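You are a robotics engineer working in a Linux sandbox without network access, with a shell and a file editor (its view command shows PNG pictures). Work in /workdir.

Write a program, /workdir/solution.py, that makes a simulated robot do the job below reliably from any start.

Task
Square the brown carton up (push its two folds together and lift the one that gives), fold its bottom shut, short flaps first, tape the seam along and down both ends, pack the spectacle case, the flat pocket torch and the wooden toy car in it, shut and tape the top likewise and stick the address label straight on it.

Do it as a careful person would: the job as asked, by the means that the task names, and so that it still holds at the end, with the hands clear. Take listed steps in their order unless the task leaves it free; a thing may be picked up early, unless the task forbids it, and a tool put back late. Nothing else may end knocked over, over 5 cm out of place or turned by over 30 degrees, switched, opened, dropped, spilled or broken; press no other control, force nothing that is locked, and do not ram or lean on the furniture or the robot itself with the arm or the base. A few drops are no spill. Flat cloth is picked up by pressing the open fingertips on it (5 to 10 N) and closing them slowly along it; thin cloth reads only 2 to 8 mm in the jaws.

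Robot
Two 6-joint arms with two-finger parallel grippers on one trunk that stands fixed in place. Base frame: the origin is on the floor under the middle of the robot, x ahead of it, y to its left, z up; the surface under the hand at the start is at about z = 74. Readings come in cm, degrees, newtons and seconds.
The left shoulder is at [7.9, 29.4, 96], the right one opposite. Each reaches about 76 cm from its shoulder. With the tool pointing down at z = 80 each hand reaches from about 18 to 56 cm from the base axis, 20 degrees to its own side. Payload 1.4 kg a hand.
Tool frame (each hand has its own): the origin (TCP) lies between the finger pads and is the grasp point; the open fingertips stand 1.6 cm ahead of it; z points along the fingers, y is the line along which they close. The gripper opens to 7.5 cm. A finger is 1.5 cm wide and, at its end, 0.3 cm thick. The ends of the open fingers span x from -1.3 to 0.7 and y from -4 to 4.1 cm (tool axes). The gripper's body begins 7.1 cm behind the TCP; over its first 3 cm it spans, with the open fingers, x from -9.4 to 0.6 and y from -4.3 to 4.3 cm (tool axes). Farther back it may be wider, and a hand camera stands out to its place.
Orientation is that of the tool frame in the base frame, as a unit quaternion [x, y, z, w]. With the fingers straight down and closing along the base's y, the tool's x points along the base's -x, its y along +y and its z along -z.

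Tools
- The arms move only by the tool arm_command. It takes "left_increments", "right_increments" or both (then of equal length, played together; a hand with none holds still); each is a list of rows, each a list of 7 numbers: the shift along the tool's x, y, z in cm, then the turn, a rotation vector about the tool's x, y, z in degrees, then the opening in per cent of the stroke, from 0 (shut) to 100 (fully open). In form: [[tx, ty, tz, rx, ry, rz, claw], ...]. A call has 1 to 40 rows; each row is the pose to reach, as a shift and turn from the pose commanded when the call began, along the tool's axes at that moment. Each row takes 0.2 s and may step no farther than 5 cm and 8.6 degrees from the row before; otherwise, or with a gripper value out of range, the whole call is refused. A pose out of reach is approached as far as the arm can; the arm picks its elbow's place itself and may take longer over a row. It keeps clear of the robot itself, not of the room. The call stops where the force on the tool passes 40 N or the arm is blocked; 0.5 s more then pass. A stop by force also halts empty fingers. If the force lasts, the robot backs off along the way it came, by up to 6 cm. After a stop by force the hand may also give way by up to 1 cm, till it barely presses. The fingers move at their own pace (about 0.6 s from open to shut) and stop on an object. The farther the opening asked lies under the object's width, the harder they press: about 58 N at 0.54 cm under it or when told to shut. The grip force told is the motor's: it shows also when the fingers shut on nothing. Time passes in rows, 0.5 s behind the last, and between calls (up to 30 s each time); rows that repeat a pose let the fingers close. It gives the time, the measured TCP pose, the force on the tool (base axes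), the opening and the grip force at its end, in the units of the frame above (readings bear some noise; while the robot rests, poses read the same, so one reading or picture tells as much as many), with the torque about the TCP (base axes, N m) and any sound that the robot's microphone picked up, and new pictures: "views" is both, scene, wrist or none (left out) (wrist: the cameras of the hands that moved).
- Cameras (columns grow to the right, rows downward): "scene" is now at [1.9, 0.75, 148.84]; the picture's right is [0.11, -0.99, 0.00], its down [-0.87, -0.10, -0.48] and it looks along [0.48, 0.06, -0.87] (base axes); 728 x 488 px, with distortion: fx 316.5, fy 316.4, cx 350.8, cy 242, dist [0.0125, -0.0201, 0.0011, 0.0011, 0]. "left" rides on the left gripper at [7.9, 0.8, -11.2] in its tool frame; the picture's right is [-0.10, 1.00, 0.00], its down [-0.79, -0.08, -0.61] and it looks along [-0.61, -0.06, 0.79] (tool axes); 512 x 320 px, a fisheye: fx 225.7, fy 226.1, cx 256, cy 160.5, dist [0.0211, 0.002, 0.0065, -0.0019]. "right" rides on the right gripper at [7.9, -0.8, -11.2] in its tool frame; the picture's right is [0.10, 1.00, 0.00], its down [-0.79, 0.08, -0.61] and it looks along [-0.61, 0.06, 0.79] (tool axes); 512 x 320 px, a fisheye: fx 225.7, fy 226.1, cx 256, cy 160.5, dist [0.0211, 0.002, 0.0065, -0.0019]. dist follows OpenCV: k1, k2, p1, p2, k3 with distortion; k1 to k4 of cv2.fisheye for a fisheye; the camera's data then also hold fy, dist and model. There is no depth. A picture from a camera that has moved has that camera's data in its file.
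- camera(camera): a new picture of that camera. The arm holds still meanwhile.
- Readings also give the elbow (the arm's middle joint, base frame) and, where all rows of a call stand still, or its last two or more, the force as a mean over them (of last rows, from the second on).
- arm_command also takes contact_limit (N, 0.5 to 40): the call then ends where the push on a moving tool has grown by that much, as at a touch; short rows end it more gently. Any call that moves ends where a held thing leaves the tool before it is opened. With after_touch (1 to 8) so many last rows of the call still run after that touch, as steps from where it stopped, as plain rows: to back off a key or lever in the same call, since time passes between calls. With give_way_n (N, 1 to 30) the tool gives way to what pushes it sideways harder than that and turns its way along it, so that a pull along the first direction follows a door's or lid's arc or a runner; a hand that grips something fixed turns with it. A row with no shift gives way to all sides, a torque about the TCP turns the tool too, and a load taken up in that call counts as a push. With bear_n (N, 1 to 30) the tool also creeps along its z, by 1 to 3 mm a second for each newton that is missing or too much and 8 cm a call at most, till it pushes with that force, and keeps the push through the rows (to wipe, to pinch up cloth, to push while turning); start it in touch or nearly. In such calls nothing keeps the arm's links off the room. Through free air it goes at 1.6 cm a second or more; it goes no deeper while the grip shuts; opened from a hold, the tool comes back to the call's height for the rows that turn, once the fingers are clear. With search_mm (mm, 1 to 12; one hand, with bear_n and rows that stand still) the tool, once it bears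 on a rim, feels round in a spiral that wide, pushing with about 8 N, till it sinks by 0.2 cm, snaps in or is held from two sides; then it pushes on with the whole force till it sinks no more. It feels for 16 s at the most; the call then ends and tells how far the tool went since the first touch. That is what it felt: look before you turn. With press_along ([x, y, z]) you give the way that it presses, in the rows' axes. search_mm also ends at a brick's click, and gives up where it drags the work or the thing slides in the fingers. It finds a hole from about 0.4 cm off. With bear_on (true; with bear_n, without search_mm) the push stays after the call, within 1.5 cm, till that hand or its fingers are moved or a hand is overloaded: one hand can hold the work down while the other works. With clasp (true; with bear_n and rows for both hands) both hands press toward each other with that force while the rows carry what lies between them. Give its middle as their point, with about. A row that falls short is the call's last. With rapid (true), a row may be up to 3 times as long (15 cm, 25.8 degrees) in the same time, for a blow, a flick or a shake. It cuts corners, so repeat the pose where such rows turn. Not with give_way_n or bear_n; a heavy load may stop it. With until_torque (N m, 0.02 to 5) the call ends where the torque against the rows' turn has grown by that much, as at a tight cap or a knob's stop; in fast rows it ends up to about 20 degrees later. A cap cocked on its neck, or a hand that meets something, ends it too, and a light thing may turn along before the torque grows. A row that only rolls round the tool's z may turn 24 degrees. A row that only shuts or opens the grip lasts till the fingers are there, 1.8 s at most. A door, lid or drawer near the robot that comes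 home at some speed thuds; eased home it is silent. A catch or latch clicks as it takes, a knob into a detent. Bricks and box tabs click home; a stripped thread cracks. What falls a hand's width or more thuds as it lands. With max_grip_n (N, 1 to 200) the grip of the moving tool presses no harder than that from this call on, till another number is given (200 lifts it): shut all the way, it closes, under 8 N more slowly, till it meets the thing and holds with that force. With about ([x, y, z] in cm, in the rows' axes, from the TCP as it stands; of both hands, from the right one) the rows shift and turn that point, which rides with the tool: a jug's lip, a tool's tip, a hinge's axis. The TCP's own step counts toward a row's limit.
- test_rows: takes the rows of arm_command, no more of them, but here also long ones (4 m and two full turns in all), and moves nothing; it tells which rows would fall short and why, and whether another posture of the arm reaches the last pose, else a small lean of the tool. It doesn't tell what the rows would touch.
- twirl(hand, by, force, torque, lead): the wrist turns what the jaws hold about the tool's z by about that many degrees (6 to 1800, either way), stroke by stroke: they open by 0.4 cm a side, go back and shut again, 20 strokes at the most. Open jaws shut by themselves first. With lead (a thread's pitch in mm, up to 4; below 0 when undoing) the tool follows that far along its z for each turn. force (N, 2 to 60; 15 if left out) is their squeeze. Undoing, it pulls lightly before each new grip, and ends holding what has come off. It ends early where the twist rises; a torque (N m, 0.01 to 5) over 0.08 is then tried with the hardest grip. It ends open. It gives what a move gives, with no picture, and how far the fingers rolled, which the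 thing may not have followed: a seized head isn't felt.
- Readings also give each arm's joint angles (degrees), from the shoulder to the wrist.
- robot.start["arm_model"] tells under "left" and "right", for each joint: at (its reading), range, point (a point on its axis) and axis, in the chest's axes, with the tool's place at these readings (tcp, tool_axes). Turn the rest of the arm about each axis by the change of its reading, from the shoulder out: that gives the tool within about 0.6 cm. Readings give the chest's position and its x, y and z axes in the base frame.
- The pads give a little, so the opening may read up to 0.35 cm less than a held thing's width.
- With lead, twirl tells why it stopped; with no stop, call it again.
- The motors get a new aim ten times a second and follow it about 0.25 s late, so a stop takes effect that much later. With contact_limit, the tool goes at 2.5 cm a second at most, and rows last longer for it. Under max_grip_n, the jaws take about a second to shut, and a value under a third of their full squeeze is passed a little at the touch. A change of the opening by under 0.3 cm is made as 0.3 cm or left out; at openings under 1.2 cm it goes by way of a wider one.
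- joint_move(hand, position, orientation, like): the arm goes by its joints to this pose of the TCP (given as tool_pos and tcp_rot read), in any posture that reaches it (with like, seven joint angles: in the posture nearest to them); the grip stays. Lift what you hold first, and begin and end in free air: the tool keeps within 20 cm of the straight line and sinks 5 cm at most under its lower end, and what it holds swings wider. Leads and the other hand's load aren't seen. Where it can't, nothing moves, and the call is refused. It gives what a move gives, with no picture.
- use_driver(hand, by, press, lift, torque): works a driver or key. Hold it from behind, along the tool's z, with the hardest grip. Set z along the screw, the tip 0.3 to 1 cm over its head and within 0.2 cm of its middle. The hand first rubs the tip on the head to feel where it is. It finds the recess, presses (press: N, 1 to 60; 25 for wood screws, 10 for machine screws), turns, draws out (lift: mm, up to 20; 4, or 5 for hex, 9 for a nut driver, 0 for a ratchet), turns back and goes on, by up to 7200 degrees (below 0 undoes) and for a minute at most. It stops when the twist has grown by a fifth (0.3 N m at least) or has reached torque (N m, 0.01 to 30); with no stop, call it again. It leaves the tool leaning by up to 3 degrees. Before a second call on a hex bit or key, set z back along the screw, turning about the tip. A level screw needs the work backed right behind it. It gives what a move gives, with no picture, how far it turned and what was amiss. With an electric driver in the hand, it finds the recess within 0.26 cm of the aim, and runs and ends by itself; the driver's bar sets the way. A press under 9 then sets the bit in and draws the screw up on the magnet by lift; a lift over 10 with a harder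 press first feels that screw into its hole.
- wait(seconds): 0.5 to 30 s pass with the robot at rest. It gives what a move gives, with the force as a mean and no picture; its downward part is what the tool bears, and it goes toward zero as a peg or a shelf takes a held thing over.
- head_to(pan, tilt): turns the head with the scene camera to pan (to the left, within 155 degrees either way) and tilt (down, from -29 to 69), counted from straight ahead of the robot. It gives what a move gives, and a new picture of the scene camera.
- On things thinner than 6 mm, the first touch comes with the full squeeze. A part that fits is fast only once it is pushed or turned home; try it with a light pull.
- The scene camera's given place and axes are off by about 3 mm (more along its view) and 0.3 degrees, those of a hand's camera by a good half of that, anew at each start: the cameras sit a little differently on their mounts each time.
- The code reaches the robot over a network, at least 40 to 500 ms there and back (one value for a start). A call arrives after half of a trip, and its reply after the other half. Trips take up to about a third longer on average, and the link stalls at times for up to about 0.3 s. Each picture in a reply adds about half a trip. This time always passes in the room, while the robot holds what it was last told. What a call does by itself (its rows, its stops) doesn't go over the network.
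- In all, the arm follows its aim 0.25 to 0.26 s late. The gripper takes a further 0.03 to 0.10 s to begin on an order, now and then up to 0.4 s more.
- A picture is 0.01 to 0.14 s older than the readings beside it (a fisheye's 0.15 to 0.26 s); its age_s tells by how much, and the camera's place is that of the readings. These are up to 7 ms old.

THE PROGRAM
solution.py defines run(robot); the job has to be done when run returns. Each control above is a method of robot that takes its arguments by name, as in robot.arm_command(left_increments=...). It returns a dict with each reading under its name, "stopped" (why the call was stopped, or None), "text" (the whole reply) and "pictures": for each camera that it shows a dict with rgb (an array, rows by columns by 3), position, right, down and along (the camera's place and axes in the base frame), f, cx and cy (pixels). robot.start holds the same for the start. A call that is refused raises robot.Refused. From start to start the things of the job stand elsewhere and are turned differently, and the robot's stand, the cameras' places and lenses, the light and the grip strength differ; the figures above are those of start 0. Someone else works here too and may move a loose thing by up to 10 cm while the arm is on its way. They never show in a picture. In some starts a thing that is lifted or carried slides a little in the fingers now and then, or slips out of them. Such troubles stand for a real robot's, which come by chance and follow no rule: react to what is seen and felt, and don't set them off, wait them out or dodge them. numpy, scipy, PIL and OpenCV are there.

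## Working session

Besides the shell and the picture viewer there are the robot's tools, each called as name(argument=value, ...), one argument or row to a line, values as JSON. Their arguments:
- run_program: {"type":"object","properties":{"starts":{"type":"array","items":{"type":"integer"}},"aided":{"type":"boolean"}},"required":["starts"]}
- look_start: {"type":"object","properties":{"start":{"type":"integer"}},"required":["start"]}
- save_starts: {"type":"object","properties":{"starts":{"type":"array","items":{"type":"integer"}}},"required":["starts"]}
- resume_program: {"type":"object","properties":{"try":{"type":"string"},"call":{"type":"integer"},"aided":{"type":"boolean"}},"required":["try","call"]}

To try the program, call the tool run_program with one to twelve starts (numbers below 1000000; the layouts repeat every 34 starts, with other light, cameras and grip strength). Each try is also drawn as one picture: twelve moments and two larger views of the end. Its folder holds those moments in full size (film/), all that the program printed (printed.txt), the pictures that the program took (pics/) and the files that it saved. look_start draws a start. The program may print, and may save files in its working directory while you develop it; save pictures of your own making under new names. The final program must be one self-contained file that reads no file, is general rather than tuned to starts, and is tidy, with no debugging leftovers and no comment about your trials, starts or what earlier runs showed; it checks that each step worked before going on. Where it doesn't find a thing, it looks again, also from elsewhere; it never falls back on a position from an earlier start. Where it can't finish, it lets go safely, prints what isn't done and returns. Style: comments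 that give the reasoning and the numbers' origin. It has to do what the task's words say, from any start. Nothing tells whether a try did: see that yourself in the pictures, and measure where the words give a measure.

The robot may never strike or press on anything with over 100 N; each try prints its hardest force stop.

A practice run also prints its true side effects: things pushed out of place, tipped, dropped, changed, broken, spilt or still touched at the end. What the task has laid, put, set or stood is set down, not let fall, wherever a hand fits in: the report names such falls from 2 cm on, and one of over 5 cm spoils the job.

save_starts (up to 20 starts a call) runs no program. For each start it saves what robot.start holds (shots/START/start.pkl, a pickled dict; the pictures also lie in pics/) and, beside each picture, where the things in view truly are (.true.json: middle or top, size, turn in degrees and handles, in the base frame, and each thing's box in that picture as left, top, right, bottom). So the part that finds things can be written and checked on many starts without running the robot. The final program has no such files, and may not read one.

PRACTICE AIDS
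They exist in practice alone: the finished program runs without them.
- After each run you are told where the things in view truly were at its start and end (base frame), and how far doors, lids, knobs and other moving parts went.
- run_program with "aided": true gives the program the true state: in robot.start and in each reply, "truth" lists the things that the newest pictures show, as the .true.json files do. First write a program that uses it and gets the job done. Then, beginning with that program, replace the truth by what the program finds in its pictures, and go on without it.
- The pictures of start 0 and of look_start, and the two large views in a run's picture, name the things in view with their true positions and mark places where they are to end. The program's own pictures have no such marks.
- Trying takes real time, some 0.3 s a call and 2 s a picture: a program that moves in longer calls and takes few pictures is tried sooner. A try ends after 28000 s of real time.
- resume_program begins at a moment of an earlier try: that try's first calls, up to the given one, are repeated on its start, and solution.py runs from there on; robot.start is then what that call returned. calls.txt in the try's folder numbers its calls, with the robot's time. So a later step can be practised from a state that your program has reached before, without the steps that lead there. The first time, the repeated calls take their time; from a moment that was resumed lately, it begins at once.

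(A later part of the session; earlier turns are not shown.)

```bash
cd /workdir && ls && wc -l src/*.py
```

```text
__pycache__
build
last
pics
py
runs
shots
show
solution.py
src
start0
tools
view
   313 src/arms.py
    38 src/base0.py
   133 src/dbg.py
   135 src/dev.py
    22 src/e1.py
    39 src/e10.py
    50 src/e11.py
    48 src/e12.py
    58 src/e13.py
    36 src/e14.py
    45 src/e15.py
    53 src/e16.py
    57 src/e17.py
    50 src/e18.py
    47 src/e19.py
    12 src/e2.py
    54 src/e20.py
    38 src/e21.py
    47 src/e22.py
    64 src/e23.py
    59 src/e24.py
    49 src/e25.py
    40 src/e26.py
    29 src/e3.py
     4 src/e30.py
     8 src/e31.py
     5 src/e32.py
     5 src/e33.py
     6 src/e34.py
    25 src/e35.py
    20 src/e4.py
     7 src/e40.py
     9 src/e41.py
    34 src/e42.py
     3 src/e43.py
     8 src/e44.py
     4 src/e45.py
     3 src/e46.py
    12 src/e47.py
    26 src/e5.py
    29 src/e6.py
    17 src/e7.py
    21 src/e8.py
    30 src/e9.py
   234 src/geo.py
   176 src/model.py
   260 src/see.py
   144 src/steps1.py
   241 src/steps2.py
   421 src/steps3.py
   363 src/steps4.py
   183 src/steps5.py
   109 src/steps6.py
    34 src/x.py
  3957 total
```

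```bash
cd /workdir && cat src/steps4.py
```

```text
# ---------------------------------------------------------------- shutting an end
KEPT = 0.57  # the share of a bend that a crease keeps if it has lasted 10 s


def iron(p, azimuth, steeper=0):
    """Finger ends at p, pointing down so far that the fingers' slanted edge lies level for 11 cm behind them."""
    return pointing(p, 54 + steeper, azimuth, 180)


@again_if_missed
def bend_short_flap(job, k):
    """Takes a short flap by its edge and bends it in as far as the hand fits between the long flaps.

    A push could not begin this: the finger ends slide on the flaps from about 8 degrees on, and the soft tube shears away.
    """
    carton = job.carton

    def way(last, *choice):
        held = [carton.hinge(k, share * last) @ pinch(*choice, reach=7.2) for share in (0, 0.3, 0.55, 0.8, 1)]
        return [shifted(held[0], 4.5 * Z)] + held

    plan = feasible(job.choose("right", way, [(55, 50, 45), (-3, -1.5, 0, 1.5, 3), range(-50, 51, 10), (1, -1)], enough=2.0,
                               opening=[OPEN] * 2 + [0.4] * 4, skip=["carton"], work=[carton.but(shear=90).blocks(held=k)] * 6,
                               cost=lambda last, along, slant, flip: 0.1 * (55 - last) + 0.004 * abs(slant)), "bend a short flap")
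    grasp_flap(job, "right", OPEN, plan.way[:2])
    job.move("right", *plan.way[2:], step=1.2, turn=4)
    job.call("wait", seconds=10)
    job.move("right", *plan.way[4:2:-1], step=1.2, turn=5)
    job.put_carton(carton.folded(k, KEPT * plan.choice[0]))
    off_flap(job, "right", k)


@again_if_missed
def iron_short_flap(job, k, last):
    """Presses straight down on the bent flap's edge, which needs no second hand. Down between the walls, the
    flap squares the tube. The finger ends point to the right flap's crease, so that one can be pressed past level."""
    carton, first = job.carton.but(shear=90), job.carton.upper[k]
    # The flap's angle, how far the finger ends are past its edge and over it, and the force.
    stages = [(first, 3.8, 2.5, 0), (first, 3.8, -0.4, 0), (50, 3.5, -0.4, 3), (70, 2.8, -0.4, 5), (88, 2.2 + k, -0.4, 6)]
    tips = [carton.on_flap(k, angle, FLAP) + past * carton.seam + up * Z for angle, past, up, _ in stages]
    tips.append(carton.on_flap(k, last, 6.2) if k == 0 else tips[-1])

    def way(swing, steeper):
        return [iron(p, bearing(carton.seam) + swing, steeper * share) for p, share in zip(tips, (0, 0, 0, 0, 0.3, 1))]

    plan = feasible(job.choose("right", way, [(0, -8, 8), (5, 10) if k else (12, 18)], opening=0, skip=["carton"],
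                               work=[carton.blocks(held=k)] * 6, cost=lambda swing, _: 0.05 * abs(swing)), "press a short flap")
    arrive(job, "right", 0, plan.way[0])
    job.move("right", *[loaded("right", job.ahead("right", T), (-stage[3] * Z, apply(T, TIP)))
                        for T, stage in zip(plan.way[1:], stages[1:] + stages[-1:])], step=1.2)
    job.call("wait", seconds=10)
    job.move("right", *plan.way[4::-1], step=1.5)
    job.put_carton(carton.folded(k, KEPT * last))


def off_the_end(carton, T):
    """The way out of a pinch on a long flap. The wrist rises, for it is close to its limit and to the robot's stand."""
    return turned(drawn_back(T, 5.5), carton.across, 12, apply(T, -4 * Z))


@again_if_missed
def pinch_long_flap(job, k):
    """Takes a long flap near its left end, with the fingers along its crease."""
    carton, toward = job.carton, (1 if k == 1 else -1)

    def way(along, slant):
        held = [carton.hinge(k, angle) @ pinch(along * toward, -slant * toward, -toward, 5.5) for angle in (carton.upper[k], 30, 62, 76)]
        return [shifted(held[0], 4.5 * carton.hinge(k)[:3, 2]), *held, off_the_end(carton, held[-1])]

    shut = carton.folded(0, 90).folded(2, 90)
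    work = [shut.blocks()] * 2 + [shut.blocks(held=k)] * 2 + [[]] * 2
    plan = feasible(job.choose("left", way, [(8.7, 9.4), (90, 86, 82, 76, 70, 60)], opening=[5, 5, 1, 1, 1, 1], skip=["carton"],
                               work=work, mates=[job.body("right")] * 6, enough=2.0,
                               cost=lambda along, slant: along - 8.7 + (0.2 if k == 1 else 0.05) * (90 - slant)), "take a long flap", -3)
    grasp_flap(job, "left", 5.5, plan.way[:2])


def folding(job, k, *angles):
    """The left hand's poses for these angles of the long flap that it holds."""
    return [job.carton.hinge(k, angle) @ inv(job.carton.hinge(k)) @ job.aim["left"] for angle in angles]


def fold_long_flap(job, k, angle):
    job.move("left", *folding(job, k, *np.linspace(job.carton.upper[k], angle, 6)[1:]), step=1.2, turn=4)
    job.put_carton(job.carton.folded(k, angle))


def spread_near_flap(job):
    """The right hand bends its flap out of the way and leaves it."""
    grip = inv(job.carton.hinge(3)) @ job.aim["right"]
    job.move("right", *[job.carton.hinge(3, SPREAD * share) @ grip for share in (0.5, 1)], step=1.2, turn=5, hold=8)
    job.put_carton(job.carton.folded(3, 0.45 * SPREAD))
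    job.move("right", job.carton.hinge(3) @ grip, step=1.2, turn=5)
    off_flap(job, "right", 3)


def hold_short_flaps(job):
    """Lays the slanted edge of the right hand's fingers across both short flaps and presses them level.

    Left as they spring back, they would jam the first long flap.
    """
    carton = job.carton
    level = carton.middle + (HEIGHT / 2 - 0.1) * Z

    def way(swing, lean, aside):
        edge = level - aside * carton.across
        forward = heading(bearing(carton.seam) + swing)
        T = turned(iron(edge + 5.6 * forward, bearing(forward)), carton.seam, lean, edge)
        # The left flap stands higher, and the heel of the fingers must not come down in front of its edge.
        return [shifted(T, up * Z - back * forward) for up, back in ((11, 2), (5.5, 2), (3.7, 0), (0, 0))]

    work = [carton.blocks()] + [carton.folded(0, 120).folded(2, 120).folded(1, a).blocks() for a in (0, 0, 20)]
    plan = feasible(job.choose("right", way, [(0, 8, 16, 24), (0, 10, 20), (0, 1, 2, 3)], opening=0, skip=["carton"], work=work,
                               mates=job.shapes("left", folding(job, 1, 32) * 4), cost=lambda swing, lean, aside: 0.02 * (swing + lean)),
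                    "hold the short flaps")
    job.opening["right"] = 0
    job.travel("right", plan.way[0])
    *down, low = [job.ahead("right", T) for T in plan.way[1:]]
    job.move("right", *down, loaded("right", low, (-7 * Z, level)), step=1.2, hold=2)
    return plan.way[0]


def finish_long_flap(job, k):
    """The left hand folds as far as its finger under the flap allows. There the right one takes over and presses the flap
    level for a while. Otherwise it would spring back so far that one hand could not press both long flaps down."""
    fold_long_flap(job, k, 76)
    carton = see_again(job)

    def way(along, *slope):
        spots = [carton.on_flap(k, angle, 5.4 / sin(angle)) + along * carton.seam for angle in (72, 90)]
        return [pointing(p, *slope) for p in (spots[0] + 5 * Z, *spots)]

    work = [carton.folded(k, angle).blocks() for angle in (55, 76, 92)]
    plan = feasible(job.choose("right", way, [(4, 7), (45, 55, 65), range(-60, 91, 30), (0, 180, 90, -90)], opening=0, enough=1.5,
                               skip=["carton"], work=work, mates=[job.body("left")] * 3,
                               cost=lambda along, pitch, azimuth, roll: 0.02 * (65 - pitch) + 0.03 * along), "press a long flap")
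    job.opening["right"] = 0
    job.travel("right", plan.way[0])
    on, level = [job.ahead("right", T) for T in plan.way[1:]]
    job.move("right", loaded("right", on, (-5 * Z, apply(on, TIP))), step=1, hold=1)
    job.opening["left"] = 1.6
    eased = folding(job, k, 70)[0]
    job.move("left", eased, hold=3)
    job.move("left", off_the_end(carton, eased), step=1.2, turn=3)
    job.move("right", loaded("right", level, (-12 * Z, apply(level, TIP))), step=1)
    job.call("wait", seconds=10)
    job.move("right", on, plan.way[0], step=1.2)
    job.put_carton(carton.folded(k, KEPT * 90))
    job.park("right")
    see_again(job)


def flap_left_up(job):
    """1 if the far long flap stands up, which leaves the dark inside in view. -1 if the near one does, which then
    juts out beyond the carton's end. Else 0."""
    carton, sight = see_again(job), job.look()
    body, card = sight.draw(carton.panels()) > 0, sight.mask("card")
    inside = sight.draw([prism(carton.T @ pose(2.2 * Y), oblong(6.5, 3.4), *[HEIGHT / 2 + CARD] * 2)]) > 0
    inside &= ~sight.behind(job.body("left"), 0.2)
    dark = sight.light < np.percentile(sight.light[card & body], 80) - 1.0
    beyond = sight.draw([apply(carton.hinge(3, 48), [[x, 0, z] for x in (0, LENGTH / 2) for z in (0, FLAP)])]) > 0
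    beyond &= ~grown(body, 4)
    if TRACE: print("   dark", (dark & inside).sum(), inside.sum(), "jut", (card & beyond).sum(), beyond.sum())
    return 1 if (dark & inside).sum() > 0.25 * inside.sum() else -int((card & beyond).sum() > 0.4 * beyond.sum())


@again_if_missed
def press_long_flaps(job):
    """Presses the long flaps down with a finger on each, near their left ends, and stays there.

    If the fingers miss one, they come again more to that side.
    """
    aside = 0.0
    for _ in range(4):
        carton = job.carton
        shut = carton.but(upper=None)
        top = carton.middle + (HEIGHT / 2 + CARD) * Z - 7 * carton.seam + aside * carton.across
        plan = feasible(job.choose("left", lambda pitch: [pointing(top + up * Z, pitch, bearing(carton.seam)) for up in (7.5, 0)],
                                   [(25, 35, 45, 55)], cost=lambda pitch: 0.02 * abs(pitch - 38), opening=OPEN, skip=["carton"],
                                   work=[carton.blocks(), shut.blocks()]), "press the long flaps")
        arrive(job, "left", OPEN, plan.way[0])
        job.settle({"left": plan.way[0]}, turn=True)
        low = job.ahead("left", plan.way[1])
        job.move("left", low, loaded("left", low, (-16 * Z, top)), step=1, hold=2)
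        # Nearer to the seam the fingers have more lever on the flaps.
        job.opening["left"] = 3.5
        job.move("left", loaded("left", shifted(low, -aside * carton.across), (-14 * Z, top)), hold=4)
        job.put_carton(shut)
        side = flap_left_up(job)
        if not side and job.tip("left")[2] < top[2] + 1.6:
            return
        job.move("left", low, plan.way[0], step=1.5)
        job.put_carton(job.carton.but(upper=carton.upper))
        see_again(job)
        aside += 1.1 * side
    raise Failed("the long flaps do not go down")


def shut_end(job):
    """Short flaps, then long flaps."""
    # The goods leave room for a flap to go 16 degrees past level.
    for k, last in ((0, 106 if job.carton.lower is None else 115), (2, 88)):
        bend_short_flap(job, k)
        see_again(job, 8)
        iron_short_flap(job, k, last)
        see_again(job)
    take_near_flap(job, [at_bench(job, job.carton, 90)])
    steer(job, "right")
    pinch_long_flap(job, 1)
    spread_near_flap(job)
    steer(job, "left")
    above = hold_short_flaps(job)
    fold_long_flap(job, 1, 32)
    job.move("right", above, step=2)
    job.put_carton(job.carton.folded(0, 88).folded(2, 88))
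    finish_long_flap(job, 1)
    pinch_long_flap(job, 3)
    steer(job, "left")
    finish_long_flap(job, 3)
    job.park("left")


# ---------------------------------------------------------------- taping
END = LENGTH / 2 + CARD + ROLLER  # from the carton's middle to the roller on an end wall
TAIL = 5.0  # the tape goes this far down the ends, as on the leaflet


class Seam:
    """The roller's place is given by how far it is along the seam, from the middle toward the left end, and how high
    over the top. The gun hangs nose down and leans back by so many degrees."""

    def __init__(self, carton):
        self.top, self.way = carton.middle + (HEIGHT / 2 + CARD) * Z, -carton.seam
        self.across, self.aside = carton.across, 0.0

    def hand(self, along, height, lean, forward=0.0, down=0.0):
        """The command for that pose of the gun, with these pushes (N) at the roller."""
        nose = self.way * sin(lean) - Z * cos(lean)
        G = pose(self.top + along * self.way + self.aside * self.across + height * Z, frame(cross(Z, self.way), x=nose))
        return loaded("right", G @ TAPING_GRIP, (forward * self.way - down * Z, G[:3, 3]), (GUN_WEIGHT * Z, apply(G, GUN_MIDDLE)))

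    def roller(self, job):
        p = (job.at("right") @ inv(TAPING_GRIP))[:3, 3] - self.top
        return p @ self.way, p[2]

    def centre(self, job, height):
        """Tape sticks only with the roller within 1.5 cm of the seam, which is about how far it strays from its reading.
        So the head compares the roller's black near end, 2.4 cm from its middle, with the seam ahead of it."""
        sight, here = job.look(), pose(self.top + self.roller(job)[0] * self.way, frame(Z, x=self.way))
        end, black = sight.dark_line(here @ pose([1, 2.4, height]), 9, 2, ~sight.mask("blue"))
        seam, sharp = sight.dark_line(here @ pose(7 * X), 8, 4, sight.mask("card"))
        if TRACE: print("   centre %.1f %.2f %.1f %.2f" % (end, black, seam, sharp))
        if black > 0.5:
            self.aside += np.clip(end - (seam if sharp > 0.06 else 0), -2, 2)


def pin_plan(job, seam, lean):
    """The left finger ends on the far long flap, clear of the gun's way over the left half."""
    run = [(1, ROLLER, -10), (5, ROLLER, -25), (8, ROLLER, lean), (END + 3, 0, lean), (END + 2, -TAIL, lean), (END + 5, -TAIL, lean + 20)]
    mates = job.shapes("right", [seam.hand(*stage) for stage in run])
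    carton = job.carton

    def way(along, pitch, azimuth, roll):
        return [pointing(seam.top + along * seam.way + 6 * carton.across, pitch, azimuth, roll)] * len(run)

    return feasible(job.choose("left", way, [(-2, 2, 4, 6, 9), (20, 27, 35), range(-125, -39, 15), (0, -45, 45, -90, 90)],
                               cost=lambda along, pitch, azimuth, roll: 0.003 * abs(roll) + 0.02 * abs(along - 3) + 0.04 * (35 - pitch), opening=0,
                               skip=["carton"], work=[carton.blocks()] * len(run), mates=mates), "hold the carton for the tape", -2)


def draw_tape(job):
    """Up the right end, along the seam and down the left end, where the blade cuts the tape.

    Tells whether it sounded like one strip: the tape rips as it is laid and snaps where a strip ends.
    """
    seam = Seam(job.carton)
    stages = [(8, ROLLER), (END, -1), (END, -TAIL)]
    lean = next((a for a in (-52, -49, -46) if all(solve("right", seam.hand(*s, a, -2.5))[1] > 3 for s in stages)), -44)
    pin = pin_plan(job, seam, lean).way[0]

    def go(*stages, step=0.6, **options):
        job.move("right", *[seam.hand(*stage) for stage in stages], step=step, turn=3, **options)
        return seam.roller(job)

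    # The wrist gives 1.4 cm a newton along the seam, so a push finds the wall wherever it exactly is. The tape
    # needs about 3 N to stick.
    job.travel("right", seam.hand(-10, ROLLER + 2.5, 8), step=2.5, turn=5)
    seam.centre(job, seam.roller(job)[1])
    go((-END - 4, ROLLER + 2, 8), (-END - 6, -1, 8), (-END - 6, -TAIL - 0.5, 8), step=1.5)
    job.heard.clear()
    wall = go((-END, -TAIL - 0.5, 8, 3), step=1, hold=2)[0]
    wall = go((wall, -TAIL - 0.5, 8, 4), hold=1)[0]
    go((wall, -2, 8, 4))
    begun = "rip" in job.heard
    for height in np.arange(-1.6, 3.7, 0.4):
        if go((wall, height, 8, 3.5))[0] > wall + 1.5:
            break
    else:
        raise Failed("the roller did not get over the carton's edge")
    # The strip ends if the roller goes on for more than about 3 cm round the edge without pressing.
    level = go((wall + 1.8, height, 8, 0, 5), hold=2)[1]
    level = go((wall + 4, level, 6, 0, 5))[1]
    seam.centre(job, ROLLER)
    level = go((-4, level, -3, 0, 5))[1]
    level = go((1, level, -10, 0, 5))[1]
    # Half the seam holds the flaps, so the left hand can make way.
    job.move("left", shifted(job.at("left"), 2 * Z + 2 * seam.way), shifted(job.at("left"), 5 * Z + 6 * seam.way))
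    job.opening["left"] = 0
    job.travel("left", shifted(pin, 4 * Z))
    job.move("left", loaded("left", job.ahead("left", pin), (-14 * Z, apply(pin, TIP))), step=1, hold=2)
    # On its open flaps the carton sways with the finger, which strays by about a centimetre as it takes the load.
    job.settle({"left": pin}, 0.2, (1, 1, 0))
    seam.centre(job, ROLLER)
    # The roller is up to 2 cm from where it reads, and that changes with the lean. So the gun takes the lean for
    # the end wall while it still feels the top.
    end = END + np.clip(wall + END, -1.5, 1.5)
    for along, tilt in ((4, -24), (6, -38), (7.5, lean)):
        level = go((end - END + along, level, tilt, 0, 5))[1]
    under = level - ROLLER
    for along in np.arange(end - 3, END + 5, 0.8):
        end, height = go((along, level, lean, 0, 5.5), step=0.4)
        if height < level - 1:
            break
    else:
        raise Failed("the roller did not get to the carton's edge")
    end = go((end, under - 1, lean), (end - 2.5, under - 1, lean, -3), hold=2)[0]
    go((end, under - 0.7, lean, -4.5), hold=2)
    go((end, under - TAIL, lean, -4))
    whole = begun and "snap" not in job.heard
    job.heard.clear()
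    for tilt in range(lean + 8, lean + 27, 6):
        go((end, under - TAIL, tilt, -3.5))
        if "snap" in job.heard:
            break
    go((end + 6, under - TAIL, tilt), (end + 6, 6, tilt / 2), step=1.5)
    job.move("left", shifted(job.at("left"), 5 * Z))
    return whole and "snap" in job.heard


def tape_shows(job):
    """Whether the head sees tape on every centimetre of the seam and of the first 3 cm down the left end."""
    carton, sight = job.carton, job.look()
    top = carton.middle + (HEIGHT / 2 + CARD) * Z
    spots = [top + along * carton.seam for along in range(-10, 11)]
    spots += [top - (LENGTH / 2 + CARD) * carton.seam - down * Z for down in (0, 1, 2, 3)]
    px = sight.project([[p + aside * carton.across for aside in (-1, 0, 1)] for p in spots]).round().astype(int)
    return bool(sight.mask("tape")[px[..., 1], px[..., 0]].any(1).all())


def tape_seam(job):
    """Tapes the folded end while the left hand holds it shut, and goes over it again if the strip has a gap."""
    for _ in range(3):
        take_gun(job, lambda place: TAPING_GRIP)
        press_long_flaps(job)
        whole = draw_tape(job)
        set_down(job, "tape gun", "right", TAPING_GRIP, job.gun_spot)
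        job.park("left")
        see_again(job)
        if whole and tape_shows(job):
            return
    raise Failed("the tape does not cover the seam")
```

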